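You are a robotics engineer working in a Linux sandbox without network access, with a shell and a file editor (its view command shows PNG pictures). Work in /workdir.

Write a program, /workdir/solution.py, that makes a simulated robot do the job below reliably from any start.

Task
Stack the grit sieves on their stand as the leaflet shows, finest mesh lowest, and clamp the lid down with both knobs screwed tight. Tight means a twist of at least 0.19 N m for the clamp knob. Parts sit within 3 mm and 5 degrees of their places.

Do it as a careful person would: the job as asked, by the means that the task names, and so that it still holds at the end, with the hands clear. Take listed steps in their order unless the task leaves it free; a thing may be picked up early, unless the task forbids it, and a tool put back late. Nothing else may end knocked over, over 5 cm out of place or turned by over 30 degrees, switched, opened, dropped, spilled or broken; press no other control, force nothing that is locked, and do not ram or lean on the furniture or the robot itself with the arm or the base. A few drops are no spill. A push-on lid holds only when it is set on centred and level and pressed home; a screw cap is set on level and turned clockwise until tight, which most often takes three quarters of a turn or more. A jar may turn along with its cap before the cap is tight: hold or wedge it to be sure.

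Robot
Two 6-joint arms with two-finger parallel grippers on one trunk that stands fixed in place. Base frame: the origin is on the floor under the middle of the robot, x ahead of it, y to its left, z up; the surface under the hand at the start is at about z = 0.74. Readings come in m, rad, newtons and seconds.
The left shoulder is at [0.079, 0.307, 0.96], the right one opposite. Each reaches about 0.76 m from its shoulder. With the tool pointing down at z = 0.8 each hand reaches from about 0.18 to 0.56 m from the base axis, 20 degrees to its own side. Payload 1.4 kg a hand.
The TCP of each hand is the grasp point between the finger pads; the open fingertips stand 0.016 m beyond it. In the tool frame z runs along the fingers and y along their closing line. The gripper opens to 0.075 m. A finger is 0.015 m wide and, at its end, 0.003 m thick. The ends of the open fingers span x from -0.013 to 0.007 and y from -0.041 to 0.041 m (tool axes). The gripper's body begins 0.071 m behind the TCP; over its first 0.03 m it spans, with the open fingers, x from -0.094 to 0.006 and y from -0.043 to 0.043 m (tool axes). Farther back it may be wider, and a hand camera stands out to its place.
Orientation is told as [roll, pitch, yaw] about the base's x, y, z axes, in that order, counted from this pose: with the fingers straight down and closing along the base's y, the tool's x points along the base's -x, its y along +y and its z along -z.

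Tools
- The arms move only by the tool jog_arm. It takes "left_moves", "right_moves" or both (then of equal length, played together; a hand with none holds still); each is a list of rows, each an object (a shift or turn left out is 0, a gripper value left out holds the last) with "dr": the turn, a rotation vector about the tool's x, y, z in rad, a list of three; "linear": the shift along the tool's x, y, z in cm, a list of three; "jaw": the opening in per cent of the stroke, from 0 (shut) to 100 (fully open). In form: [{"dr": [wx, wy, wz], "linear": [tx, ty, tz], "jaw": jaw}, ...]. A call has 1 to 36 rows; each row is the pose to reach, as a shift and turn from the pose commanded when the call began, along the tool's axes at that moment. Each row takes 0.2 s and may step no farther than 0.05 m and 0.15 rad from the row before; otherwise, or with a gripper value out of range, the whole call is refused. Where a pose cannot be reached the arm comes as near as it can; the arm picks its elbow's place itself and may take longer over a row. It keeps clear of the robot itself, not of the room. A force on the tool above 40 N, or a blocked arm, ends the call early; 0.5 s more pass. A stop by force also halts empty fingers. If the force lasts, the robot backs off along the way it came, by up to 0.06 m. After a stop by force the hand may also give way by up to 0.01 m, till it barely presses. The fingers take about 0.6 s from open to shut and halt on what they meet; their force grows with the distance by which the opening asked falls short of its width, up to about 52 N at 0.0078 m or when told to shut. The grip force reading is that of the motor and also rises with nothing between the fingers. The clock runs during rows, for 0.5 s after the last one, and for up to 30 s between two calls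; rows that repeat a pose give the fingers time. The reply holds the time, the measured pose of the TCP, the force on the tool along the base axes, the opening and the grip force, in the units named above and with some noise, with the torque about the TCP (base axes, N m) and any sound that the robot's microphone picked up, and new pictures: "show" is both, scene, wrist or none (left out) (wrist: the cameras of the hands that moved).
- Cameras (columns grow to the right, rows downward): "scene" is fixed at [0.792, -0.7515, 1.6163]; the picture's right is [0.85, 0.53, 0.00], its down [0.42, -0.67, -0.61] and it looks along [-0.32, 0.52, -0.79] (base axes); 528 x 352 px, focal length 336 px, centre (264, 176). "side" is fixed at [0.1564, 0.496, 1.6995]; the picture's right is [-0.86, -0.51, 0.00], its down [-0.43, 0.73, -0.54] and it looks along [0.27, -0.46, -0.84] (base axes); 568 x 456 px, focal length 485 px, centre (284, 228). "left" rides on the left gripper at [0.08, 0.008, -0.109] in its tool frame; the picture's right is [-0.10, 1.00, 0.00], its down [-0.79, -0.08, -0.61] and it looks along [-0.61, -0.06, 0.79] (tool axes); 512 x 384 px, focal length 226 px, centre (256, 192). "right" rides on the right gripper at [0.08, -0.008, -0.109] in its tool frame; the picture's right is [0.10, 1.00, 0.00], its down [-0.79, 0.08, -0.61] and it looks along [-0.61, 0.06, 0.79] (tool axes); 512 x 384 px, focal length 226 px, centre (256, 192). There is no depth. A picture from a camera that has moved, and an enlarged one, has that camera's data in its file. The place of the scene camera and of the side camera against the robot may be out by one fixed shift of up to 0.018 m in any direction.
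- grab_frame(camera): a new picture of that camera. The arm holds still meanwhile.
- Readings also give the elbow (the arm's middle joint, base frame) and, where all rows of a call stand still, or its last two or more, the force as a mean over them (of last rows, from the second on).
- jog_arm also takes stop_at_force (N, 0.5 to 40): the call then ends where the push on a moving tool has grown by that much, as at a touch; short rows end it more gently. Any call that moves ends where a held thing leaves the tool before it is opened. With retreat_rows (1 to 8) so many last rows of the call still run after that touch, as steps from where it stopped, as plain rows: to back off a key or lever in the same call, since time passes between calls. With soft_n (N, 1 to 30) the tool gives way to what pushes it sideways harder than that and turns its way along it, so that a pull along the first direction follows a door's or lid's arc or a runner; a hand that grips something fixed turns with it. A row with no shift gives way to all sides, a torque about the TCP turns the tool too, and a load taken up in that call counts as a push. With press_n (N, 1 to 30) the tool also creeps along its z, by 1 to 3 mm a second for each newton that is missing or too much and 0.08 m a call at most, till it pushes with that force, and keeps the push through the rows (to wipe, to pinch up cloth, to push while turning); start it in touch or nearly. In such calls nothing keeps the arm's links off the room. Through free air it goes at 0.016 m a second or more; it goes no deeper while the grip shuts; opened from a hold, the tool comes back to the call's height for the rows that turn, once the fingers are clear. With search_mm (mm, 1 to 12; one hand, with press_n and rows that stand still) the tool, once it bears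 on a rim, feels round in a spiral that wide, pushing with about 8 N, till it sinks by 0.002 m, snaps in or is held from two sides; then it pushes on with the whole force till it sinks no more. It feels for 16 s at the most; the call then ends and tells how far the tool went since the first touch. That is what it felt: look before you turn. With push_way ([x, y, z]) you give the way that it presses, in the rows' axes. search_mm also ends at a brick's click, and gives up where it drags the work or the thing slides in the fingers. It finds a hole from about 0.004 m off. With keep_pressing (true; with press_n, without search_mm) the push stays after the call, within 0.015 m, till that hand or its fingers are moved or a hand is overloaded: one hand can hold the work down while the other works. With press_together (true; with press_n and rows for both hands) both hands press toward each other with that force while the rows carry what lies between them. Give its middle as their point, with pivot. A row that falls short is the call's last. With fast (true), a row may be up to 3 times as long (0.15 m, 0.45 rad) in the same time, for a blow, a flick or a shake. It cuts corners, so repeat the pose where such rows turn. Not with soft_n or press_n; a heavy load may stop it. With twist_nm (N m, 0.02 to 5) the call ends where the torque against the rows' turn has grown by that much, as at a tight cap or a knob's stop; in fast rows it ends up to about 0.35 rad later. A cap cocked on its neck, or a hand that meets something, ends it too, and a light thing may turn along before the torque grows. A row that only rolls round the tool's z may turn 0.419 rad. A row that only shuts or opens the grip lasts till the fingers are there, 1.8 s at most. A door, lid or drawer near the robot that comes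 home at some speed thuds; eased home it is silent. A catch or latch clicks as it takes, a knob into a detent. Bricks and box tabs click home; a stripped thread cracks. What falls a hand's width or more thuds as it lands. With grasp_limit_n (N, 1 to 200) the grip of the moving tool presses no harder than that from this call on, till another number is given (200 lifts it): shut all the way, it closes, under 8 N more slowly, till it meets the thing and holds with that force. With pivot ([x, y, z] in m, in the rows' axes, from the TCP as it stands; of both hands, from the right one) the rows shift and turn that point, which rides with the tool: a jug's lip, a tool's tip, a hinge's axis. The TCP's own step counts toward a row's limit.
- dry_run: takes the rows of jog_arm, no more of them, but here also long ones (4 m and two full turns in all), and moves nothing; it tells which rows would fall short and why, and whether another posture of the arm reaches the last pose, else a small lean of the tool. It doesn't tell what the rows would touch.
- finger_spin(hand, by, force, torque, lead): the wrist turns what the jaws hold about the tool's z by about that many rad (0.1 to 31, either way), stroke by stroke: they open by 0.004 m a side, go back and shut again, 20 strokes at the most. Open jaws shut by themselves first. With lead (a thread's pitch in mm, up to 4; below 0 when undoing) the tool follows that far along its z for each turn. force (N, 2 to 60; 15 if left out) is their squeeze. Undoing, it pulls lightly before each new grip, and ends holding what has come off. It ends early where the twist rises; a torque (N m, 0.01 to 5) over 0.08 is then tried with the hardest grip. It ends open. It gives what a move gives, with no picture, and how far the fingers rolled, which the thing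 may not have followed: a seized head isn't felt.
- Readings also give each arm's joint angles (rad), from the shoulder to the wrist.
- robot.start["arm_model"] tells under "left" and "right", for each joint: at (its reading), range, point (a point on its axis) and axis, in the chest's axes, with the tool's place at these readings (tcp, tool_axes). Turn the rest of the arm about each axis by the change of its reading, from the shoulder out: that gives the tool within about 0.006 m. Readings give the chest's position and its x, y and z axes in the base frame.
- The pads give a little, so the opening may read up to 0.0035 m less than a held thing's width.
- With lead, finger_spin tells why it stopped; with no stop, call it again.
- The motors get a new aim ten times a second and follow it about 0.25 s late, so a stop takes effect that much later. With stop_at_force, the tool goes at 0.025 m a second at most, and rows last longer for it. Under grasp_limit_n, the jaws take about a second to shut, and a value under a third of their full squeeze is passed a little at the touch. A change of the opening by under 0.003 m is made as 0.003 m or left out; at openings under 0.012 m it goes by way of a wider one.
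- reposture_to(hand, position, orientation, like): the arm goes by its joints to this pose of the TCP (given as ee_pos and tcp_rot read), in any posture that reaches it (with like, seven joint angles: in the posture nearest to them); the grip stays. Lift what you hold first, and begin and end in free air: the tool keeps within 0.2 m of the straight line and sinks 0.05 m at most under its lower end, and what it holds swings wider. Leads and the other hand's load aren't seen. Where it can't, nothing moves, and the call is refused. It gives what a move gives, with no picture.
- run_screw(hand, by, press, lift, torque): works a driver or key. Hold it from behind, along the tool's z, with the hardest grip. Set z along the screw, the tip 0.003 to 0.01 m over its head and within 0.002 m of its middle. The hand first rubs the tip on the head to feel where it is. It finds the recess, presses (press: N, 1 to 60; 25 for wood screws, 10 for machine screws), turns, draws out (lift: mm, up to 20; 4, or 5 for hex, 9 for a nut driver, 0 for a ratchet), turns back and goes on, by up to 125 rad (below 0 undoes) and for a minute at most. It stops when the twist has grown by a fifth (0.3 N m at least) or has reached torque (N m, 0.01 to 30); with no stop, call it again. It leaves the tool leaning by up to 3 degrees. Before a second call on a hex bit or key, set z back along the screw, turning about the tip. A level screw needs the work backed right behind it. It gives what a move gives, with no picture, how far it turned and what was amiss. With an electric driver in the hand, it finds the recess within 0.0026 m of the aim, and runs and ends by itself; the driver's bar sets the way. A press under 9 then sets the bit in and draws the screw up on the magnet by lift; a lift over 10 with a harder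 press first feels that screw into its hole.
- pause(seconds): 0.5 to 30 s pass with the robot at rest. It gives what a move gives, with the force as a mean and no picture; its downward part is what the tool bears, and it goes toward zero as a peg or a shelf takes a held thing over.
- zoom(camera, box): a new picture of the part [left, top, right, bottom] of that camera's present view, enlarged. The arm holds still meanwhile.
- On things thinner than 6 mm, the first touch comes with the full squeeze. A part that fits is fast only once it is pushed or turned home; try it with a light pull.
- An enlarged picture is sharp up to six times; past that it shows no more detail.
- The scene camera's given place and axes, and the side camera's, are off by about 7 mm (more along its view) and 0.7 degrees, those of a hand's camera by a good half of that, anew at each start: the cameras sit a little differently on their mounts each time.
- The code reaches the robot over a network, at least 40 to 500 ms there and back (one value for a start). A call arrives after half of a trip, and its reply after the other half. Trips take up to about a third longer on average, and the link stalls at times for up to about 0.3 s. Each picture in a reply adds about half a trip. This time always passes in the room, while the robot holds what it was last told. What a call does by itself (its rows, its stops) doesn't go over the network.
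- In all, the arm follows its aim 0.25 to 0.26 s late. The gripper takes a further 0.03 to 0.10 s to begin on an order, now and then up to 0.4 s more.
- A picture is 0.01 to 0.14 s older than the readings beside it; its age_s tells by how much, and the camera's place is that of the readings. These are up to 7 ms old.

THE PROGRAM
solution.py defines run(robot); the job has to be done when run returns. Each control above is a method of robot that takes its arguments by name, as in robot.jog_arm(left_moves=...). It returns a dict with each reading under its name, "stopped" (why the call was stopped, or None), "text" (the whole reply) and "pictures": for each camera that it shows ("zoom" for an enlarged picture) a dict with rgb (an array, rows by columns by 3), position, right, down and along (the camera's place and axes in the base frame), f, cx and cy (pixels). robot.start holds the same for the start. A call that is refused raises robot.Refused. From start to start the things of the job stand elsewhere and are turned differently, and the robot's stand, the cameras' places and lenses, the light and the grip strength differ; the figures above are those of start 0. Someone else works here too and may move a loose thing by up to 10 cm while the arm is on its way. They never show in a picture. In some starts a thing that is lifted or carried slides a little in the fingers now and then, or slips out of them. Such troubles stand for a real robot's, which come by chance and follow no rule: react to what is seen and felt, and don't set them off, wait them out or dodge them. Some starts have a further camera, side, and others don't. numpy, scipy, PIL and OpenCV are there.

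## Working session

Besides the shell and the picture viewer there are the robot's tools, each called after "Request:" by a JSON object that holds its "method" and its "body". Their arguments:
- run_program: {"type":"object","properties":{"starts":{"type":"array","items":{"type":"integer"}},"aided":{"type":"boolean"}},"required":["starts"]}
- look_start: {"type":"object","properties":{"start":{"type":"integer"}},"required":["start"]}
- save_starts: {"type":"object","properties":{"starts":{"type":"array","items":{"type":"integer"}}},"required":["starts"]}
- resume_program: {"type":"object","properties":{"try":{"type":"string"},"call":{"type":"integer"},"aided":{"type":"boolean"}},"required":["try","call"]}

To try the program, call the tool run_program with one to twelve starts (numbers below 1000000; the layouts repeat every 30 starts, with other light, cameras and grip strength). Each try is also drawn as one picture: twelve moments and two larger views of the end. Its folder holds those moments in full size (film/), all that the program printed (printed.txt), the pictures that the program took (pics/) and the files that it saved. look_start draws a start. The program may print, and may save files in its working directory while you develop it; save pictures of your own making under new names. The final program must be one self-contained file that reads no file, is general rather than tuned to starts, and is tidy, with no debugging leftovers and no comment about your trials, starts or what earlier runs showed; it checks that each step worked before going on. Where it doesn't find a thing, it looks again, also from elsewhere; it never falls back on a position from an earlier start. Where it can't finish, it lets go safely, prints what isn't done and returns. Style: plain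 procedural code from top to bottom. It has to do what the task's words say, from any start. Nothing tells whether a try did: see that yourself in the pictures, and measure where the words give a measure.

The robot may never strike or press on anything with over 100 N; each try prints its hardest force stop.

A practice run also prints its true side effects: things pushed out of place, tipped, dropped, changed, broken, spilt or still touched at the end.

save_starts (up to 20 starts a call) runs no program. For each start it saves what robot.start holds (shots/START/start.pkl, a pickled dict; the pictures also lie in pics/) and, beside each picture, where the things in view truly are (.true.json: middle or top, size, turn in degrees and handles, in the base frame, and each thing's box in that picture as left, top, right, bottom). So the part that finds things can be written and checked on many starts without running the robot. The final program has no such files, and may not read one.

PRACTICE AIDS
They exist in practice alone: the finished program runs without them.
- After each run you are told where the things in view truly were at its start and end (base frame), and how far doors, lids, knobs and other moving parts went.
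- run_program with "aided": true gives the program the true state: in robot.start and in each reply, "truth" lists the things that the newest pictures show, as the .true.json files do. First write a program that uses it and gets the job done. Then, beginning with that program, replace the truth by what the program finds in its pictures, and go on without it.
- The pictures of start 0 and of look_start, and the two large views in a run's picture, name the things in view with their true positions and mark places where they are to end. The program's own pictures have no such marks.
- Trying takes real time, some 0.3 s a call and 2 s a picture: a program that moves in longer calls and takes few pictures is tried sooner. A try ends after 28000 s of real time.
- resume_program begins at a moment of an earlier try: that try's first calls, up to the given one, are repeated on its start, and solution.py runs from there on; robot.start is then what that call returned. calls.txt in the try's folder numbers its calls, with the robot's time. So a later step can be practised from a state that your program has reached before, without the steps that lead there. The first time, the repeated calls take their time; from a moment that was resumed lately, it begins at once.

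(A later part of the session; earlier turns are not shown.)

Request:
{"method": "run_program", "body": {"starts": [175,178,174,159,182,165,168,166,161,169,167,158], "aided": true}}

```text
start 175: the program ran to its end; ended at 1431 s after 693 calls; force stops 0; side effects: none; picture: runs/034_start175/film.png
truly, at the start (base frame, m): sieve stand middle [0.414, 0.203, 0.863], turned -92.0 degrees; catch pan middle [0.2, 0.356, 0.757], turned -53.0 degrees; sieve frame middle [0.433, 0.37, 0.758], turned -80.0 degrees; red mesh insert middle [0.228, 0.003, 0.752], turned 115.0 degrees; sieve frame middle [0.404, 0.519, 0.758], turned -78.0 degrees; yellow mesh insert middle [0.259, -0.12, 0.752], turned -94.0 degrees; sieve frame middle [0.448, 0.707, 0.758], turned -141.0 degrees; green mesh insert middle [0.384, 0.032, 0.752], turned -146.0 degrees; sieve frame middle [0.273, 0.512, 0.758], turned 119.0 degrees; blue mesh insert middle [0.415, -0.103, 0.752], turned -84.0 degrees; filling collar middle [0.245, 0.673, 0.762], turned -139.0 degrees; sieve lid middle [0.306, -0.24, 0.755], turned -136.0 degrees; clamp bar middle [0.306, 0.235, 0.746], turned -87.0 degrees; clamp knob middle [0.586, -0.036, 0.747], turned -137.0 degrees; clamp knob middle [0.336, -0.054, 0.747], turned -44.0 degrees; leaflet middle [0.667, 0.299, 0.873], turned -74.0 degrees
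truly, at the end (base frame, m): sieve stand middle [0.414, 0.203, 0.863], turned -92.0 degrees; catch pan middle [0.415, 0.203, 0.773], turned 148.0 degrees; sieve frame middle [0.415, 0.204, 0.8], turned 146.0 degrees; red mesh insert middle [0.415, 0.203, 0.802], turned -178.0 degrees; sieve frame middle [0.415, 0.203, 0.828], turned 172.0 degrees; yellow mesh insert middle [0.414, 0.202, 0.83], turned -41.0 degrees; sieve frame middle [0.414, 0.204, 0.884], turned 111.0 degrees; green mesh insert middle [0.416, 0.204, 0.858], turned -123.0 degrees; sieve frame middle [0.415, 0.204, 0.856], turned 4.0 degrees; blue mesh insert middle [0.413, 0.204, 0.886], turned -51.0 degrees; filling collar middle [0.415, 0.203, 0.916], turned 105.0 degrees; sieve lid middle [0.414, 0.203, 0.945], turned -93.0 degrees; clamp bar middle [0.414, 0.204, 0.967], turned 87.0 degrees; clamp knob middle [0.411, 0.125, 0.98], turned -146.0 degrees; clamp knob middle [0.417, 0.281, 0.98], turned -10.0 degrees
The frame slipped out of the fingers.
A knob bears a twist of 0.42 N m.
A knob bears a twist of 0.36 N m.
The sieves are stacked and clamped.

start 178: the program ran to its end; ended at 614 s after 227 calls; force stops 0; side effects: sieve frame on the floor; picture: runs/034_start178/film.png
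truly, at the start (base frame, m): sieve stand middle [0.516, -0.098, 0.863], turned -89.0 degrees; catch pan middle [0.42, 0.075, 0.757], turned -97.0 degrees; sieve frame middle [0.577, 0.068, 0.758], turned 4.0 degrees; red mesh insert middle [0.451, -0.286, 0.752], turned -68.0 degrees; sieve frame middle [0.618, 0.199, 0.758], turned -67.0 degrees; yellow mesh insert middle [0.342, -0.425, 0.752], turned -150.0 degrees; sieve frame middle [0.457, 0.378, 0.758], turned -161.0 degrees; green mesh insert middle [0.464, -0.565, 0.752], turned 108.0 degrees; sieve frame middle [0.301, 0.125, 0.758], turned -100.0 degrees; blue mesh insert middle [0.627, -0.356, 0.752], turned 29.0 degrees; filling collar middle [0.472, 0.241, 0.762], turned -1.0 degrees; sieve lid middle [0.638, -0.583, 0.755], turned 82.0 degrees; clamp bar middle [0.327, -0.104, 0.746], turned 58.0 degrees; clamp knob middle [0.324, -0.243, 0.747], turned 41.0 degrees; clamp knob middle [0.314, -0.323, 0.747], turned 3.0 degrees; small blue echeveria middle [0.386, 0.771, 0.77], turned -90.0 degrees
truly, at the end (base frame, m): sieve stand middle [0.516, -0.098, 0.863], turned -89.0 degrees; catch pan middle [0.516, -0.098, 0.773], turned -113.0 degrees; sieve frame middle [0.516, -0.098, 0.8], turned 16.0 degrees; red mesh insert middle [0.516, -0.098, 0.802], turned -60.0 degrees; sieve frame middle [0.618, 0.199, 0.758], turned -67.0 degrees; yellow mesh insert middle [0.342, -0.425, 0.752], turned -150.0 degrees; sieve frame middle [0.457, 0.378, 0.758], turned -161.0 degrees; green mesh insert middle [0.464, -0.565, 0.752], turned 108.0 degrees; sieve frame middle [0.216, 0.258, 0.018], turned 27.0 degrees; blue mesh insert middle [0.627, -0.356, 0.752], turned 29.0 degrees; filling collar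 middle [0.472, 0.241, 0.762], turned -1.0 degrees; sieve lid middle [0.638, -0.583, 0.755], turned 82.0 degrees; clamp bar middle [0.327, -0.104, 0.746], turned 58.0 degrees; clamp knob middle [0.324, -0.243, 0.747], turned 41.0 degrees; clamp knob middle [0.314, -0.323, 0.747], turned 3.0 degrees; small blue echeveria middle [0.386, 0.771, 0.77], turned -90.0 degrees
The frame slipped out of the fingers.
Not done, could not seat the frame. Left to do: seat the frame, seat the yellow insert, seat the frame, seat the green insert, seat the frame, seat the blue insert, seat the collar, seat the lid, seat the bar, seat the knob, seat the knob, tighten the knobs.

start 174: the program ran to its end; ended at 1416 s after 678 calls; force stops 0; side effects: none; picture: runs/034_start174/film.png
truly, at the start (base frame, m): sieve stand middle [0.457, 0.159, 0.863], turned -90.0 degrees; catch pan middle [0.296, 0.306, 0.757], turned -113.0 degrees; sieve frame middle [0.543, 0.324, 0.758], turned 0.0 degrees; red mesh insert middle [0.546, -0.006, 0.752], turned 0.0 degrees; sieve frame middle [0.532, 0.432, 0.758], turned 81.0 degrees; yellow mesh insert middle [0.396, -0.048, 0.752], turned -35.0 degrees; sieve frame middle [0.575, 0.539, 0.758], turned -4.0 degrees; green mesh insert middle [0.258, -0.082, 0.752], turned -18.0 degrees; sieve frame middle [0.397, 0.443, 0.758], turned -106.0 degrees; blue mesh insert middle [0.543, -0.18, 0.752], turned 168.0 degrees; filling collar middle [0.386, 0.571, 0.762], turned 30.0 degrees; sieve lid middle [0.35, -0.231, 0.755], turned 161.0 degrees; clamp bar middle [0.286, 0.138, 0.746], turned 46.0 degrees; clamp knob middle [0.251, -0.368, 0.747], turned 168.0 degrees; clamp knob middle [0.329, -0.39, 0.747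], turned 27.0 degrees
truly, at the end (base frame, m): sieve stand middle [0.457, 0.159, 0.863], turned -90.0 degrees; catch pan middle [0.457, 0.159, 0.773], turned 154.0 degrees; sieve frame middle [0.457, 0.159, 0.8], turned -36.0 degrees; red mesh insert middle [0.458, 0.159, 0.802], turned -7.0 degrees; sieve frame middle [0.457, 0.159, 0.828], turned -18.0 degrees; yellow mesh insert middle [0.458, 0.16, 0.83], turned 2.0 degrees; sieve frame middle [0.457, 0.159, 0.884], turned -86.0 degrees; green mesh insert middle [0.457, 0.157, 0.858], turned 35.0 degrees; sieve frame middle [0.456, 0.158, 0.856], turned 162.0 degrees; blue mesh insert middle [0.457, 0.159, 0.886], turned -159.0 degrees; filling collar middle [0.457, 0.159, 0.916], turned -54.0 degrees; sieve lid middle [0.457, 0.159, 0.945], turned -155.0 degrees; clamp bar middle [0.456, 0.159, 0.967], turned -90.0 degrees; clamp knob middle [0.457, 0.081, 0.98], turned -92.0 degrees; clamp knob middle [0.457, 0.237, 0.98], turned 96.0 degrees
A knob bears a twist of 0.40 N m.
A knob bears a twist of 0.34 N m.
The sieves are stacked and clamped.

start 159: the program ran to its end; ended at 996 s after 576 calls; force stops 0; side effects: none; picture: runs/034_start159/film.png
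truly, at the start (base frame, m): sieve stand middle [0.468, 0.135, 0.863], turned -88.0 degrees; catch pan middle [0.31, 0.234, 0.757], turned -108.0 degrees; sieve frame middle [0.283, 0.071, 0.758], turned -79.0 degrees; red mesh insert middle [0.604, 0.049, 0.752], turned -15.0 degrees; sieve frame middle [0.485, 0.358, 0.758], turned -142.0 degrees; yellow mesh insert middle [0.352, -0.219, 0.752], turned -177.0 degrees; sieve frame middle [0.606, 0.538, 0.758], turned 119.0 degrees; green mesh insert middle [0.302, -0.103, 0.752], turned 139.0 degrees; sieve frame middle [0.341, 0.371, 0.758], turned -24.0 degrees; blue mesh insert middle [0.367, -0.369, 0.752], turned -124.0 degrees; filling collar middle [0.387, 0.498, 0.762], turned 110.0 degrees; sieve lid middle [0.522, -0.341, 0.755], turned 165.0 degrees; clamp bar middle [0.545, -0.103, 0.746], turned -154.0 degrees; clamp knob middle [0.445, -0.011, 0.747], turned 98.0 degrees; clamp knob middle [0.607, -0.242, 0.747], turned -32.0 degrees
truly, at the end (base frame, m): sieve stand middle [0.468, 0.135, 0.863], turned -88.0 degrees; catch pan middle [0.468, 0.135, 0.773], turned -118.0 degrees; sieve frame middle [0.468, 0.135, 0.8], turned -96.0 degrees; red mesh insert middle [0.467, 0.136, 0.802], turned -22.0 degrees; sieve frame middle [0.468, 0.135, 0.828], turned 148.0 degrees; yellow mesh insert middle [0.468, 0.134, 0.83], turned -125.0 degrees; sieve frame middle [0.468, 0.135, 0.884], turned 67.0 degrees; green mesh insert middle [0.467, 0.135, 0.858], turned -168.0 degrees; sieve frame middle [0.468, 0.135, 0.856], turned -95.0 degrees; blue mesh insert middle [0.469, 0.136, 0.886], turned -83.0 degrees; filling collar middle [0.469, 0.135, 0.916], turned 34.0 degrees; sieve lid middle [0.468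, 0.135, 0.945], turned -144.0 degrees; clamp bar middle [0.586, 0.093, 0.746], turned -61.0 degrees; clamp knob middle [0.445, -0.011, 0.747], turned 98.0 degrees; clamp knob middle [0.607, -0.242, 0.747], turned -32.0 degrees
Not done, could not seat the bar. Left to do: seat the bar, seat the knob, seat the knob, tighten the knobs.

start 182: the program ran to its end; ended at 1384 s after 790 calls; force stops 0; side effects: none; picture: runs/034_start182/film.png
truly, at the start (base frame, m): sieve stand middle [0.496, -0.2, 0.863], turned -90.0 degrees; catch pan middle [0.334, -0.02, 0.757], turned -22.0 degrees; sieve frame middle [0.344, -0.192, 0.758], turned 44.0 degrees; red mesh insert middle [0.546, -0.416, 0.752], turned -68.0 degrees; sieve frame middle [0.497, 0.058, 0.758], turned -150.0 degrees; yellow mesh insert middle [0.411, -0.541, 0.752], turned -8.0 degrees; sieve frame middle [0.702, 0.251, 0.758], turned 146.0 degrees; green mesh insert middle [0.419, -0.418, 0.752], turned 102.0 degrees; sieve frame middle [0.358, 0.099, 0.758], turned 5.0 degrees; blue mesh insert middle [0.618, -0.535, 0.752], turned 121.0 degrees; filling collar middle [0.429, 0.215, 0.762], turned 14.0 degrees; sieve lid middle [0.554, -0.69, 0.755], turned 116.0 degrees; clamp bar middle [0.651, -0.216, 0.746], turned 100.0 degrees; clamp knob middle [0.3, -0.413, 0.747], turned 75.0 degrees; clamp knob middle [0.524, -0.542, 0.747], turned 38.0 degrees
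truly, at the end (base frame, m): sieve stand middle [0.496, -0.2, 0.863], turned -90.0 degrees; catch pan middle [0.496, -0.2, 0.773], turned -33.0 degrees; sieve frame middle [0.496, -0.201, 0.8], turned 61.0 degrees; red mesh insert middle [0.496, -0.2, 0.802], turned -45.0 degrees; sieve frame middle [0.496, -0.201, 0.828], turned -116.0 degrees; yellow mesh insert middle [0.497, -0.201, 0.83], turned 31.0 degrees; sieve frame middle [0.495, -0.201, 0.884], turned 98.0 degrees; green mesh insert middle [0.496, -0.201, 0.858], turned 126.0 degrees; sieve frame middle [0.495, -0.201, 0.856], turned 17.0 degrees; blue mesh insert middle [0.496, -0.201, 0.886], turned 163.0 degrees; filling collar middle [0.495, -0.201, 0.916], turned -29.0 degrees; sieve lid middle [0.496, -0.201, 0.945], turned 169.0 degrees; clamp bar middle [0.496, -0.2, 0.967], turned -90.0 degrees; clamp knob middle [0.496, -0.278, 0.98], turned 93.0 degrees; clamp knob middle [0.496, -0.122, 0.98], turned 71.0 degrees; small blue echeveria middle [0.386, 0.671, 0.77], turned -90.0 degrees
A knob bears a twist of 0.42 N m.
A knob bears a twist of 0.31 N m.
The sieves are stacked and clamped.

start 165: the program ran to its end; ended at 1706 s after 743 calls; force stops 0; side effects: none; picture: runs/034_start165/film.png
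truly, at the start (base frame, m): sieve stand middle [0.579, 0.002, 0.863], turned -87.0 degrees; catch pan middle [0.399, 0.209, 0.757], turned -91.0 degrees; sieve frame middle [0.533, 0.181, 0.758], turned -85.0 degrees; red mesh insert middle [0.565, -0.176, 0.752], turned -76.0 degrees; sieve frame middle [0.571, 0.326, 0.758], turned 73.0 degrees; yellow mesh insert middle [0.4, -0.379, 0.752], turned 104.0 degrees; sieve frame middle [0.49, 0.516, 0.758], turned 33.0 degrees; green mesh insert middle [0.399, -0.191, 0.752], turned -116.0 degrees; sieve frame middle [0.457, 0.039, 0.758], turned 180.0 degrees; blue mesh insert middle [0.524, -0.284, 0.752], turned -103.0 degrees; filling collar middle [0.391, 0.362, 0.762], turned -126.0 degrees; sieve lid middle [0.531, -0.41, 0.755], turned -34.0 degrees; clamp bar middle [0.341, -0.009, 0.746], turned -113.0 degrees; clamp knob middle [0.373, -0.303, 0.747], turned -89.0 degrees; clamp knob middle [0.305, -0.214, 0.747], turned 11.0 degrees
truly, at the end (base frame, m): sieve stand middle [0.579, 0.002, 0.863], turned -87.0 degrees; catch pan middle [0.58, 0.002, 0.773], turned -109.0 degrees; sieve frame middle [0.579, 0.004, 0.828], turned -112.0 degrees; red mesh insert middle [0.58, 0.003, 0.802], turned -80.0 degrees; sieve frame middle [0.578, 0.003, 0.856], turned 33.0 degrees; yellow mesh insert middle [0.579, 0.004, 0.83], turned 135.0 degrees; sieve frame middle [0.579, 0.002, 0.884], turned -3.0 degrees; green mesh insert middle [0.579, 0.004, 0.858], turned -123.0 degrees; sieve frame middle [0.579, 0.003, 0.8], turned -173.0 degrees; blue mesh insert middle [0.579, 0.001, 0.886], turned -62.0 degrees; filling collar middle [0.579, 0.002, 0.916], turned -168.0 degrees; sieve lid middle [0.578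, 0.003, 0.945], turned 12.0 degrees; clamp bar middle [0.58, 0.002, 0.967], turned -88.0 degrees; clamp knob middle [0.575, 0.08, 0.98], turned -59.0 degrees; clamp knob middle [0.583, -0.076, 0.98], turned -45.0 degrees
A knob bears a twist of 0.43 N m.
A knob bears a twist of 0.35 N m.
The sieves are stacked and clamped.

start 168: the program ran to its end; ended at 1490 s after 741 calls; force stops 0; side effects: none; picture: runs/034_start168/film.png
truly, at the start (base frame, m): sieve stand middle [0.557, 0.003, 0.863], turned -95.0 degrees; catch pan middle [0.374, 0.168, 0.757], turned 71.0 degrees; sieve frame middle [0.488, 0.187, 0.758], turned -88.0 degrees; red mesh insert middle [0.575, -0.167, 0.752], turned 162.0 degrees; sieve frame middle [0.5, 0.326, 0.758], turned -119.0 degrees; yellow mesh insert middle [0.457, -0.18, 0.752], turned 142.0 degrees; sieve frame middle [0.647, 0.399, 0.758], turned -164.0 degrees; green mesh insert middle [0.33, -0.179, 0.752], turned 15.0 degrees; sieve frame middle [0.3, 0.282, 0.758], turned -179.0 degrees; blue mesh insert middle [0.54, -0.291, 0.752], turned 89.0 degrees; filling collar middle [0.368, 0.446, 0.762], turned 91.0 degrees; sieve lid middle [0.505, -0.405, 0.755], turned 46.0 degrees; clamp bar middle [0.374, -0.029, 0.746], turned -38.0 degrees; clamp knob middle [0.355, -0.431, 0.747], turned -145.0 degrees; clamp knob middle [0.372, -0.346, 0.747], turned 141.0 degrees
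truly, at the end (base frame, m): sieve stand middle [0.557, 0.003, 0.863], turned -95.0 degrees; catch pan middle [0.557, 0.004, 0.773], turned 79.0 degrees; sieve frame middle [0.557, 0.004, 0.8], turned -133.0 degrees; red mesh insert middle [0.557, 0.004, 0.802], turned 155.0 degrees; sieve frame middle [0.557, 0.004, 0.828], turned 179.0 degrees; yellow mesh insert middle [0.558, 0.005, 0.83], turned 172.0 degrees; sieve frame middle [0.558, 0.003, 0.884], turned 141.0 degrees; green mesh insert middle [0.557, 0.005, 0.858], turned 61.0 degrees; sieve frame middle [0.557, 0.004, 0.856], turned 138.0 degrees; blue mesh insert middle [0.557, 0.004, 0.886], turned 104.0 degrees; filling collar middle [0.558, 0.004, 0.916], turned 30.0 degrees; sieve lid middle [0.558, 0.005, 0.945], turned 84.0 degrees; clamp bar middle [0.557, 0.004, 0.967], turned 84.0 degrees; clamp knob middle [0.55, -0.074, 0.98], turned -122.0 degrees; clamp knob middle [0.564, 0.081, 0.98], turned -156.0 degrees
A knob bears a twist of 0.45 N m.
A knob bears a twist of 0.45 N m.
The sieves are stacked and clamped.

start 166: the program ran to its end; ended at 1470 s after 700 calls; force stops 0; side effects: none; picture: runs/034_start166/film.png
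truly, at the start (base frame, m): sieve stand middle [0.496, 0.1, 0.863], turned -90.0 degrees; catch pan middle [0.35, 0.262, 0.757], turned 52.0 degrees; sieve frame middle [0.491, 0.283, 0.758], turned -87.0 degrees; red mesh insert middle [0.541, -0.093, 0.752], turned -146.0 degrees; sieve frame middle [0.626, 0.365, 0.758], turned -82.0 degrees; yellow mesh insert middle [0.35, 0.1, 0.752], turned 134.0 degrees; sieve frame middle [0.614, 0.523, 0.758], turned -49.0 degrees; green mesh insert middle [0.35, -0.149, 0.752], turned -147.0 degrees; sieve frame middle [0.389, 0.421, 0.758], turned 110.0 degrees; blue mesh insert middle [0.525, -0.256, 0.752], turned 140.0 degrees; filling collar middle [0.458, 0.579, 0.762], turned 41.0 degrees; sieve lid middle [0.352, -0.341, 0.755], turned 138.0 degrees; clamp bar middle [0.597, 0.144, 0.746], turned 88.0 degrees; clamp knob middle [0.433, -0.186, 0.747], turned 173.0 degrees; clamp knob middle [0.329, -0.244, 0.747], turned -175.0 degrees
truly, at the end (base frame, m): sieve stand middle [0.496, 0.1, 0.863], turned -90.0 degrees; catch pan middle [0.496, 0.101, 0.773], turned -5.0 degrees; sieve frame middle [0.497, 0.101, 0.8], turned -113.0 degrees; red mesh insert middle [0.496, 0.101, 0.802], turned -161.0 degrees; sieve frame middle [0.496, 0.1, 0.828], turned -147.0 degrees; yellow mesh insert middle [0.495, 0.1, 0.83], turned 156.0 degrees; sieve frame middle [0.497, 0.1, 0.884], turned -100.0 degrees; green mesh insert middle [0.496, 0.1, 0.858], turned -102.0 degrees; sieve frame middle [0.496, 0.101, 0.856], turned 42.0 degrees; blue mesh insert middle [0.496, 0.1, 0.886], turned 156.0 degrees; filling collar middle [0.497, 0.1, 0.916], turned -47.0 degrees; sieve lid middle [0.496, 0.1, 0.945], turned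 -155.0 degrees; clamp bar middle [0.495, 0.1, 0.967], turned -90.0 degrees; clamp knob middle [0.496, 0.178, 0.98], turned -174.0 degrees; clamp knob middle [0.496, 0.022, 0.98], turned -163.0 degrees
A knob bears a twist of 0.47 N m.
A knob bears a twist of 0.38 N m.
The sieves are stacked and clamped.

start 161: the program ran to its end; ended at 1475 s after 796 calls; force stops 0; side effects: none; picture: runs/034_start161/film.png
truly, at the start (base frame, m): sieve stand middle [0.488, 0.104, 0.863], turned -87.0 degrees; catch pan middle [0.301, -0.007, 0.757], turned 103.0 degrees; sieve frame middle [0.447, 0.289, 0.758], turned -115.0 degrees; red mesh insert middle [0.613, -0.091, 0.752], turned 58.0 degrees; sieve frame middle [0.58, 0.414, 0.758], turned 73.0 degrees; yellow mesh insert middle [0.621, 0.077, 0.752], turned -106.0 degrees; sieve frame middle [0.363, 0.421, 0.758], turned -86.0 degrees; green mesh insert middle [0.314, 0.17, 0.752], turned -172.0 degrees; sieve frame middle [0.322, 0.282, 0.758], turned 174.0 degrees; blue mesh insert middle [0.348, -0.394, 0.752], turned 155.0 degrees; filling collar middle [0.348, 0.544, 0.762], turned -136.0 degrees; sieve lid middle [0.594, -0.322, 0.755], turned 86.0 degrees; clamp bar middle [0.386, 0.1, 0.746], turned -90.0 degrees; clamp knob middle [0.524, -0.209, 0.747], turned -71.0 degrees; clamp knob middle [0.356, -0.141, 0.747], turned 124.0 degrees
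truly, at the end (base frame, m): sieve stand middle [0.488, 0.104, 0.863], turned -87.0 degrees; catch pan middle [0.488, 0.104, 0.773], turned 116.0 degrees; sieve frame middle [0.488, 0.105, 0.8], turned -162.0 degrees; red mesh insert middle [0.488, 0.106, 0.802], turned 43.0 degrees; sieve frame middle [0.487, 0.104, 0.856], turned -2.0 degrees; yellow mesh insert middle [0.488, 0.104, 0.83], turned -144.0 degrees; sieve frame middle [0.487, 0.104, 0.884], turned 176.0 degrees; green mesh insert middle [0.487, 0.104, 0.858], turned -158.0 degrees; sieve frame middle [0.488, 0.105, 0.828], turned 82.0 degrees; blue mesh insert middle [0.488, 0.104, 0.886], turned -144.0 degrees; filling collar middle [0.487, 0.104, 0.916], turned 144.0 degrees; sieve lid middle [0.487, 0.103, 0.945], turned 130.0 degrees; clamp bar middle [0.488, 0.104, 0.967], turned -87.0 degrees; clamp knob middle [0.483, 0.181, 0.98], turned -15.0 degrees; clamp knob middle [0.492, 0.026, 0.98], turned 106.0 degrees
A knob bears a twist of 0.33 N m.
A knob bears a twist of 0.39 N m.
The sieves are stacked and clamped.

start 169: the program ran to its end; ended at 1369 s after 721 calls; force stops 0; side effects: none; picture: runs/034_start169/film.png
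truly, at the start (base frame, m): sieve stand middle [0.459, -0.263, 0.863], turned -8.0 degrees; catch pan middle [0.317, 0.059, 0.757], turned 1.0 degrees; sieve frame middle [0.518, -0.109, 0.758], turned -98.0 degrees; red mesh insert middle [0.455, -0.452, 0.752], turned 33.0 degrees; sieve frame middle [0.461, 0.17, 0.758], turned 128.0 degrees; yellow mesh insert middle [0.212, -0.543, 0.752], turned -80.0 degrees; sieve frame middle [0.45, 0.304, 0.758], turned 88.0 degrees; green mesh insert middle [0.219, -0.36, 0.752], turned 13.0 degrees; sieve frame middle [0.204, 0.087, 0.758], turned 161.0 degrees; blue mesh insert middle [0.327, -0.453, 0.752], turned -81.0 degrees; filling collar middle [0.305, 0.296, 0.762], turned 117.0 degrees; sieve lid middle [0.419, -0.671, 0.755], turned -153.0 degrees; clamp bar middle [0.266, -0.206, 0.746], turned -65.0 degrees; clamp knob middle [0.272, -0.672, 0.747], turned -25.0 degrees; clamp knob middle [0.322, -0.616, 0.747], turned 121.0 degrees; small blue echeveria middle [0.286, 0.671, 0.77], turned -90.0 degrees
truly, at the end (base frame, m): sieve stand middle [0.459, -0.263, 0.863], turned -8.0 degrees; catch pan middle [0.459, -0.263, 0.773], turned -49.0 degrees; sieve frame middle [0.459, -0.263, 0.8], turned -110.0 degrees; red mesh insert middle [0.46, -0.264, 0.802], turned 139.0 degrees; sieve frame middle [0.459, -0.263, 0.828], turned 101.0 degrees; yellow mesh insert middle [0.459, -0.264, 0.83], turned 35.0 degrees; sieve frame middle [0.459, -0.264, 0.884], turned 22.0 degrees; green mesh insert middle [0.458, -0.264, 0.858], turned 155.0 degrees; sieve frame middle [0.459, -0.264, 0.856], turned -8.0 degrees; blue mesh insert middle [0.459, -0.264, 0.886], turned 10.0 degrees; filling collar middle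 [0.46, -0.263, 0.916], turned 75.0 degrees; sieve lid middle [0.459, -0.263, 0.945], turned -100.0 degrees; clamp bar middle [0.459, -0.263, 0.967], turned 172.0 degrees; clamp knob middle [0.382, -0.253, 0.98], turned 24.0 degrees; clamp knob middle [0.536, -0.274, 0.98], turned 153.0 degrees; small blue echeveria middle [0.286, 0.671, 0.77], turned -90.0 degrees
A knob bears a twist of 0.36 N m.
A knob bears a twist of 0.33 N m.
The sieves are stacked and clamped.

start 167: the program ran to its end; ended at 1505 s after 648 calls; force stops 0; side effects: none; picture: runs/034_start167/film.png
truly, at the start (base frame, m): sieve stand middle [0.487, 0.143, 0.863], turned -102.0 degrees; catch pan middle [0.259, 0.266, 0.757], turned -90.0 degrees; sieve frame middle [0.395, 0.327, 0.758], turned 166.0 degrees; red mesh insert middle [0.307, -0.288, 0.752], turned 154.0 degrees; sieve frame middle [0.526, 0.463, 0.758], turned -89.0 degrees; yellow mesh insert middle [0.262, -0.092, 0.752], turned -88.0 degrees; sieve frame middle [0.581, 0.617, 0.758], turned 96.0 degrees; green mesh insert middle [0.523, -0.11, 0.752], turned 1.0 degrees; sieve frame middle [0.274, 0.401, 0.758], turned 3.0 degrees; blue mesh insert middle [0.408, -0.079, 0.752], turned 85.0 degrees; filling collar middle [0.3, 0.586, 0.762], turned -74.0 degrees; sieve lid middle [0.606, -0.26, 0.755], turned -76.0 degrees; clamp bar middle [0.293, 0.107, 0.746], turned -79.0 degrees; clamp knob middle [0.454, -0.282, 0.747], turned 123.0 degrees; clamp knob middle [0.327, -0.166, 0.747], turned 175.0 degrees; leaflet middle [0.713, 0.148, 0.873], turned -82.0 degrees
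truly, at the end (base frame, m): sieve stand middle [0.486, 0.143, 0.863], turned -102.0 degrees; catch pan middle [0.487, 0.143, 0.773], turned -131.0 degrees; sieve frame middle [0.487, 0.143, 0.8], turned 113.0 degrees; red mesh insert middle [0.487, 0.144, 0.802], turned -168.0 degrees; sieve frame middle [0.486, 0.143, 0.828], turned 174.0 degrees; yellow mesh insert middle [0.486, 0.142, 0.83], turned -44.0 degrees; sieve frame middle [0.487, 0.143, 0.884], turned 25.0 degrees; green mesh insert middle [0.485, 0.143, 0.858], turned 26.0 degrees; sieve frame middle [0.486, 0.143, 0.856], turned -118.0 degrees; blue mesh insert middle [0.486, 0.143, 0.886], turned 108.0 degrees; filling collar middle [0.486, 0.143, 0.916], turned -175.0 degrees; sieve lid middle [0.486, 0.143, 0.945], turned -31.0 degrees; clamp bar middle [0.486, 0.142, 0.967], turned -102.0 degrees; clamp knob middle [0.47, 0.066, 0.98], turned 148.0 degrees; clamp knob middle [0.503, 0.219, 0.98], turned -159.0 degrees
A knob bears a twist of 0.47 N m.
A knob bears a twist of 0.38 N m.
The sieves are stacked and clamped.

start 158: the program ran to its end; ended at 1498 s after 790 calls; force stops 0; side effects: none; picture: runs/034_start158/film.png
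truly, at the start (base frame, m): sieve stand middle [0.486, 0.125, 0.863], turned -115.0 degrees; catch pan middle [0.379, 0.33, 0.757], turned -82.0 degrees; sieve frame middle [0.529, 0.31, 0.758], turned 79.0 degrees; red mesh insert middle [0.267, -0.054, 0.752], turned 34.0 degrees; sieve frame middle [0.437, 0.452, 0.758], turned -82.0 degrees; yellow mesh insert middle [0.3, -0.235, 0.752], turned -87.0 degrees; sieve frame middle [0.317, 0.516, 0.758], turned -177.0 degrees; green mesh insert middle [0.402, -0.071, 0.752], turned 152.0 degrees; sieve frame middle [0.236, 0.385, 0.758], turned -62.0 degrees; blue mesh insert middle [0.303, -0.357, 0.752], turned -71.0 degrees; filling collar middle [0.404, 0.647, 0.762], turned -94.0 degrees; sieve lid middle [0.53, -0.12, 0.755], turned -162.0 degrees; clamp bar middle [0.296, 0.14, 0.746], turned -86.0 degrees; clamp knob middle [0.578, -0.259, 0.747], turned -52.0 degrees; clamp knob middle [0.421, -0.268, 0.747], turned -166.0 degrees; leaflet middle [0.699, 0.096, 0.873], turned -90.0 degrees
truly, at the end (base frame, m): sieve stand middle [0.486, 0.125, 0.863], turned -115.0 degrees; catch pan middle [0.485, 0.125, 0.773], turned -103.0 degrees; sieve frame middle [0.485, 0.124, 0.8], turned 89.0 degrees; red mesh insert middle [0.485, 0.124, 0.802], turned 73.0 degrees; sieve frame middle [0.485, 0.125, 0.828], turned -84.0 degrees; yellow mesh insert middle [0.485, 0.124, 0.83], turned -41.0 degrees; sieve frame middle [0.485, 0.124, 0.884], turned 179.0 degrees; green mesh insert middle [0.484, 0.125, 0.858], turned 173.0 degrees; sieve frame middle [0.485, 0.124, 0.856], turned 32.0 degrees; blue mesh insert middle [0.485, 0.123, 0.886], turned 19.0 degrees; filling collar middle [0.485, 0.124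, 0.916], turned -111.0 degrees; sieve lid middle [0.485, 0.125, 0.945], turned -148.0 degrees; clamp bar middle [0.485, 0.125, 0.967], turned -116.0 degrees; clamp knob middle [0.519, 0.196, 0.98], turned -15.0 degrees; clamp knob middle [0.452, 0.055, 0.98], turned -144.0 degrees
The blue insert slipped out of the fingers.
The collar slipped out of the fingers.
A knob bears a twist of 0.32 N m.
A knob bears a twist of 0.35 N m.
The sieves are stacked and clamped.
```

```bash
cd /workdir/runs; sed -n '/plan bar/,$p' 034_start159/trace.txt | cut -c1-175 | grep -v "see stand" | awk '!(/see bar/ && $1==p){print} {p=$1}' | head -70; echo; grep -B9 -A3 DROPPED 034_start178/trace.txt | cut -c1-200
```

```text
375 plan bar right stops 1 ease 0.696 0.653 pitch 40.0 off [-0.068 0] to [0.471 0.139 0.96]
376   jog r 15 0.048  err [-0.8 -1.0 -0.8] F [0.1 -0.3 0.7] M [0.02 -0.01 -0.03] w 47.8 
377   flat bar 0.502
378   see bar sc 0.78 sh 1.00 d [0.4 2.7 -0.9] tilt 0.7 sd [0.3 0.2 0.2] v0378_180.jpg
379   jog r 8 None  err [0.2 0.8 0.4] F [0.3 -0.2 0.8] M [-0.01 0.02 0.01] w 47.8 
380   see bar sc 0.77 sh 1.00 d [-1.0 0.2 -0] tilt 0.1 sd [0.2 0.1 0.1] v0380_181.jpg
381   jog r 1 None  err [-0.1 0.2 -1.3] F [0.5 0.5 -0.4] M [0.01 -0.01 -0.01] w 47.8 
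382   jog r 4 None {'stop_at_force': 12} err [-0.1 0.3 0.9] F [-0.4 0.2 -0.2] M [-0.03 -0.01 0.02] w 47.8 
383   jog r 4 0  err [0.1 0.2 0.2] F [-0.6 0.3 0.4] M [0.02 0.02 0.06] w 23.3 
383 width 23.3
384   jog r 9 None  err [-4.7 -2.3 -5.0] F [-0.7 0.2 -1.6] M [-0.03 0.09 0.01] w 23.3 
385   see bar sc 0.67 sh 0.86 d [1.8 0.9 -1.3] tilt 0.9 sd [0.2 0.1 0.1] v0385_182.jpg
386   jog r 15 None  err [-3.0 -1.5 1.2] F [-1.1 -1.1 -2.4] M [-0.07 0.1 0.05] w 23.3 
387   see bar sc 0.71 sh 0.83 d [-1.4 -1.1 0.3] tilt 0.6 sd [0.2 0.1 0.1] v0387_184.jpg
388   jog r 6 None {'stop_at_force': 12} err [1.1 -1.1 0.8] F [0 -0.1 -1.1] M [-0.06 0.07 -0.02] w 23.3 
389   jog r 6 None {'stop_at_force': 12} err [1.9 2.0 0.6] F [-0.1 0.7 0.5] M [-0.04 0.02 0] w 23.3 
390   see bar sc 0.64 sh 0.81 d [-0.1 -0.2 0.1] tilt 0.3 sd [0.2 0.1 0.1] v0390_186.jpg
390 down [3.0 0.5 0.2] tilt 0.312
391   jog r 4 0.048  err [0.6 1.1 0.3] F [1.6 1.1 1.0] M [-0.01 -0.01 0] w 48.2 
392   jog r 2 None  err [0.8 1.0 0.6] F [0.4 0.9 0.2] M [0.01 -0.03 0.03] w 48.2 
393   see bar sc 0.68 sh 1.00 d [2.7 0.4 0.1] tilt 0.2 sd [0.2 0.1 0.1] v0393_188.jpg
394   jog r 5 None  err [-0.1 1.2 1.7] F [-1.2 -0.8 -1.1] M [-0.01 0 -0.02] w 48.2 
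394 plan bar right stops 0 ease 0.663 0.59 pitch 65.0 off [-0.049 0] to [0.472 0.138 0.961]
395   jog r 8 0.048  err [-0.5 -0.4 -2.1] F [0.9 0.5 0.5] M [0.01 -0.02 0.02] w 48.2 
396   see bar sc 0.66 sh 1.00 d [0 -0.2 0.3] tilt 0.2 sd [0.1 0.1 0] v0396_189.jpg
397   jog r 4 None  err [0.2 -0.5 1.4] F [0.3 -0.4 -0.6] M [-0.03 0 0.01] w 48.2 
398   see bar sc 0.69 sh 1.00 d [-0.8 2.1 1.8] tilt 1.6 sd [0.4 0.8 1.3] v0398_190.jpg
399   jog r 1 None  err [0.9 0.5 -1.1] F [0 1.6 0.2] M [-0.01 0 -0.02] w 48.2 
400   jog r 4 None {'stop_at_force': 12} err [-0.7 -0.4 1.9] F [-0.9 0.1 0.6] M [0 0.04 -0.03] w 48.2 
401   jog r 4 0  err [0 -0.3 -0.6] F [0.1 -0.7 -1.0] M [-0.03 -0.01 -0.01] w 23.3 
401 width 23.3
402   jog r 6 None  err [-2.7 -1.7 -7.8] F [-0.2 0.5 -2.3] M [-0.04 0.05 -0.03] w 23.3 
403   see bar sc 0.42 sh 1.00 d [0.9 -0.8 -2.2] tilt 0.5 sd [0.1 0.1 0.1] v0403_191.jpg
404   jog r 12 None  err [2.2 0.7 3.8] F [-1.4 -0.2 -1.4] M [-0.08 -0.02 -0.03] w 23.3 
404 aside [0 0 0]
405   jog r 3 None  err [0 0 -0] F [-1.8 -0.7 -1.7] M [-0.06 0 0.01] w 23.3 
406   jog r 3 None  err [0 0 -0] F [-1.3 -0.3 -1.5] M [-0.08 0 -0.03] w 23.3 
410   jog r 3 None  err [1.0 -0.3 -1.0] F [0.4 0.7 -0.7] M [-0.09 -0.03 0.02] w 23.3 
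413   see bar sc 0.77 sh 0.91 d [-0.1 -0.3 -0.1] tilt 0.3 sd [0.1 0.2 0.1] v0413_194.jpg
413 miss [3.6 0.2 14.0] tilt 0.338 yaw -1.1
414   jog r 6 None  err [0.5 -0.2 1.5] F [0.9 0.7 -0.6] M [-0.11 -0.02 -0.05] w 23.3 
415   jog r 4 None  err [-0.8 -0.1 -1.6] F [0.6 0.3 -0.7] M [-0.09 0.04 0] w 23.3 
416   jog r 4 None  err [0 1.4 1.1] F [-1.2 -0.8 -0.6] M [-0.07 0 0.01] w 23.3 
418   see bar sc 0.71 sh 0.85 d [-0.1 0 0] tilt 0.3 sd [0.1 0.2 0] v0418_196.jpg
418 miss [0.2 1.3 1.5] tilt 0.258 yaw 0.189
419   jog r 4 None  err [-1.2 0.3 -2.0] F [1.5 0.9 -0.7] M [-0.08 0 0.03] w 23.3 
420   jog r 4 None  err [-0.6 -0.5 -0.6] F [0.9 0.5 -1.2] M [-0.09 -0.03 0] w 23.3 
421   jog r 4 None  err [-0.7 -0.4 -0.5] F [1.4 0.7 -1.2] M [-0.06 0.02 0] w 23.3 
423   see bar sc 0.74 sh 0.81 d [-0 0 -0] tilt 0.1 sd [0.1 0.2 0] v0423_198.jpg
423 miss [-0.5 -0.4 -0.2] tilt 0.0536 yaw -0.182
424   jog r 5 None {'stop_at_force': 12} err [0.6 1.1 2.5] F [0.2 0.3 -1.0] M [-0.01 -0.02 0.01] w 23.3 
425   see bar sc 0.66 sh 0.75 d [0 0.2 -0] tilt 0.4 sd [0 0.1 0] v0425_200.jpg
425 down [0.6 10.7 2.9] tilt 6.6
426   jog r 3 None  err [0.4 -0.8 -2.4] F [-0.5 0.9 -1.9] M [-0.08 -0.01 0.03] w 23.3 
427   jog r 5 None  err [0.2 -0.8 3.0] F [-1.3 -0.8 -1.8] M [-0.07 0.01 -0.02] w 23.3 
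427 aside [0 0 0]
428   jog r 3 None  err [0 0 -0] F [-1.4 -1.0 -1.6] M [-0.06 -0.03 0.01] w 23.3 
429   jog r 3 None  err [0 0 -0] F [-1.2 -1.4 -1.6] M [-0.05 0 -0.02] w 23.3 
433   jog r 3 None  err [-0.1 0.6 -0.3] F [-0.8 -0.4 -2.3] M [-0.04 0 -0.01] w 23.3 
436   see bar sc 0.76 sh 0.72 d [-0.1 0.2 0.1] tilt 0.7 sd [0 0.4 2.5] v0436_203.jpg
436 miss [0 -2.2 14.0] tilt 0.691 yaw -0.111
437   jog r 6 None  err [0.7 0.9 3.3] F [0.7 -0.3 -0.7] M [0.05 0 -0.04] w 23.3 
438   jog r 4 None  err [0.6 2.1 1.4] F [-0.9 -0.7 -1.3] M [0.12 0.01 -0.01] w 23.3 
439   jog r 4 None  err [0.2 1.1 1.3] F [0.2 -0.7 -0.5] M [0.16 0 -0.07] w 23.3 
442   see bar sc 0.58 sh 0.73 d [-0.2 -1.1 -0.3] tilt 2.0 sd [0.1 0.4 2.5] v0442_205.jpg
442 miss [0.1 8.9 7.2] tilt 3.8 yaw -0.0618
443   jog r 5 None  err [-0.7 2.1 2.4] F [-1.2 0.5 0] M [0.23 -0.03 -0.03] w 23.3 
444   jog r 4 None  err [-0.9 0.5 0.7] F [-1.3 0.3 0.7] M [0.23 -0.02 0.06] w 23.3 
445   jog r 4 None  err [-0.4 -0.1 0.5] F [-0.6 0 1.2] M [0.27 0.01 0.07] w 23.3 
448   see bar sc 0.56 sh 0.66 d [0 0.1 1.8] tilt 3.1 sd [0.2 1.0 0.4] v0448_207.jpg

123   flat bar 0
124   see frame sc 0.50 sh 0.97 d [0.2 -0.1 0.2] tilt 0.1 sd [0.1 0.1 0.1] v0124_45.jpg
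125   jog r 7 None  err [0.2 0.5 3.1] F [-0.1 0.1 0.5] M [0.02 0.01 0.02] w 22.6 
126   see frame sc 0.47 sh 0.97 d [-0.2 0.1 0.1] tilt 0.1 sd [0.1 0.1 0.1] v0126_46.jpg
127   jog r 1 None  err [0.5 -0 -0.6] F [0.2 -1.0 0.8] M [-0.04 0.02 -0.02] w 22.6 
128   jog r 5 None {'stop_at_force': 12} err [-1.0 0.6 -0.4] F [-1.3 -0.3 0.9] M [0.01 -0.03 0] w 22.6 
129   jog r 4 0  err [-0 0.3 0.2] F [-0.2 -0.7 2.1] M [-0.15 -0.05 -0.04] w 2.6 
129 width 2.6
130   jog r 10 None  err [-0.3 -0.5 -2.7] F [0.4 2.2 -0.6] M [-0.01 -0.02 0] w 0 stopped in row 10 (right hand): the held thing left the tool; the commanded pose is now the measured one
130 DROPPED frame [0.248 0.14 0.847]
131   flat bar 0
132 SOUND heard: thud
132   jog r 31 None  err [-0.3 0.4 -1.5] F [1.0 1.3 -0.2] M [0 -0.01 0.02] w 0 
```

```bash
cd /workdir/runs; sed -n '/^404 aside/,$p' 034_start159/trace.txt | grep -E "see stand|miss|down|plan|rock|FALL|MOVED|DROP|SOUND|NOT" | cut -c1-150 | head -50; cat ../dev/ms.py | head -20; cd ../dev; python ms.py 3 1 034_start159:193,198,200,202,205,207
```

```text
409   see stand sc 0.38 sh 0.24 d [-0.5 -0 -0] tilt 0.3 sd [0.8 0.3 0.1] v0409_193.jpg
413 miss [3.6 0.2 14.0] tilt 0.338 yaw -1.1
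418 miss [0.2 1.3 1.5] tilt 0.258 yaw 0.189
423 miss [-0.5 -0.4 -0.2] tilt 0.0536 yaw -0.182
425 down [0.6 10.7 2.9] tilt 6.6
432   see stand sc 0.44 sh 0.22 d [-0.3 0.6 0.1] tilt 0.1 sd [0.4 0.3 0.1] v0432_202.jpg
436 miss [0 -2.2 14.0] tilt 0.691 yaw -0.111
442 miss [0.1 8.9 7.2] tilt 3.8 yaw -0.0618
448 miss [-0.7 0.4 2.7] tilt 3.1 yaw -0.037
453 miss [1.6 -0.4 -2.8] tilt 1.5 yaw -0.469
456 miss [-1.6 -3.5 -5.0] tilt 2.4 yaw -1.9
461 miss [0.6 -0.6 -0.8] tilt 0.222 yaw -0.376
462 rock [-0.1 1.2 7.0]
464 down [0.3 1.2 7.8] tilt 1.6
471   see stand sc 0.42 sh 0.22 d [-1.1 0.8 0.3] tilt 0.1 sd [0.4 0.3 0.1] v0471_217.jpg
475 miss [-1.6 1.8 8.6] tilt 0.279 yaw -1.7
480 miss [0.6 -1.5 1.7] tilt 0.337 yaw -0.214
485 miss [0.2 1.1 -0.2] tilt 0.142 yaw -0.461
489 miss [0.1 -0.3 1.4] tilt 0.298 yaw -0.116
490 rock [-1.3 2.6 6.8]
492 down [0.3 -4.5 7.9] tilt 2.3
499   see stand sc 0.43 sh 0.22 d [-1.1 0.8 -0.2] tilt 0.1 sd [0.4 0.3 0.1] v0499_228.jpg
503 miss [-0 -2.6 8.9] tilt 0.0685 yaw -1.2
506 miss [1.2 0.4 -0.2] tilt 0.751 yaw -0.0347
510 miss [0 -1.3 -0.8] tilt 0.308 yaw -0.526
515 miss [-1.6 0.1 0.2] tilt 0.139 yaw -0.686
520 miss [0.5 0.8 1.2] tilt 0.161 yaw 0.605
521 rock [1.1 3.8 2.8]
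523 down [1.4 3.2 1.3] tilt 0.928
524 rock [1.5 6.4 5.3]
526 down [2.6 1.4 -2.0] tilt 1.3
527 SOUND heard: thud
534 FALLEN bar 0.604 [0.396 0.171 0.982] 2.7
534 plan bar left stops 0 ease 0.781 0.56 pitch 50.0 off [-0.009 0] to [0.472 0.138 0.961]
548 FALLEN bar 0.403 [0.426 0.142 0.742] 6.4
548 plan bar right stops 0 ease -0.204 0.0676 pitch 50.0 off [-0.094 0] to [0.472 0.138 0.961]
561 FALLEN bar 0.448 [0.401 0.142 0.78] 9.8
561 plan bar right stops 0 ease 0.241 0.515 pitch 65.0 off [-0.069 0] to [0.472 0.138 0.961]
575 FALLEN bar 0.452 [0.417 0.141 0.753] 10.9
import sys,glob,cv2,numpy as np
"""python ms.py cols scale run:no,no,.. ... : montage of traced views by their serial numbers"""
nc,k=int(sys.argv[1]),float(sys.argv[2]);ims=[]
for a in sys.argv[3:]:
    run,nos=a.split(':')
    for no in nos.split(','):
        f,=glob.glob(f'/workdir/runs/{run}/v*_{no}.jpg')
        im=cv2.resize(cv2.imread(f),(int(512*k),int(384*k)),interpolation=cv2.INTER_AREA if k<1 else cv2.INTER_CUBIC);cv2.putText(im,run[4:]+' '+f.split('/')[-1][1:-4],(3,14),0,.5,(0,255,255),1);ims.append(im)
while len(ims)%nc: ims.append(ims[0]*0)
cv2.imwrite('/tmp/m.png',np.vstack([np.hstack(ims[i:i+nc]) for i in range(0,len(ims),nc)]))
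```

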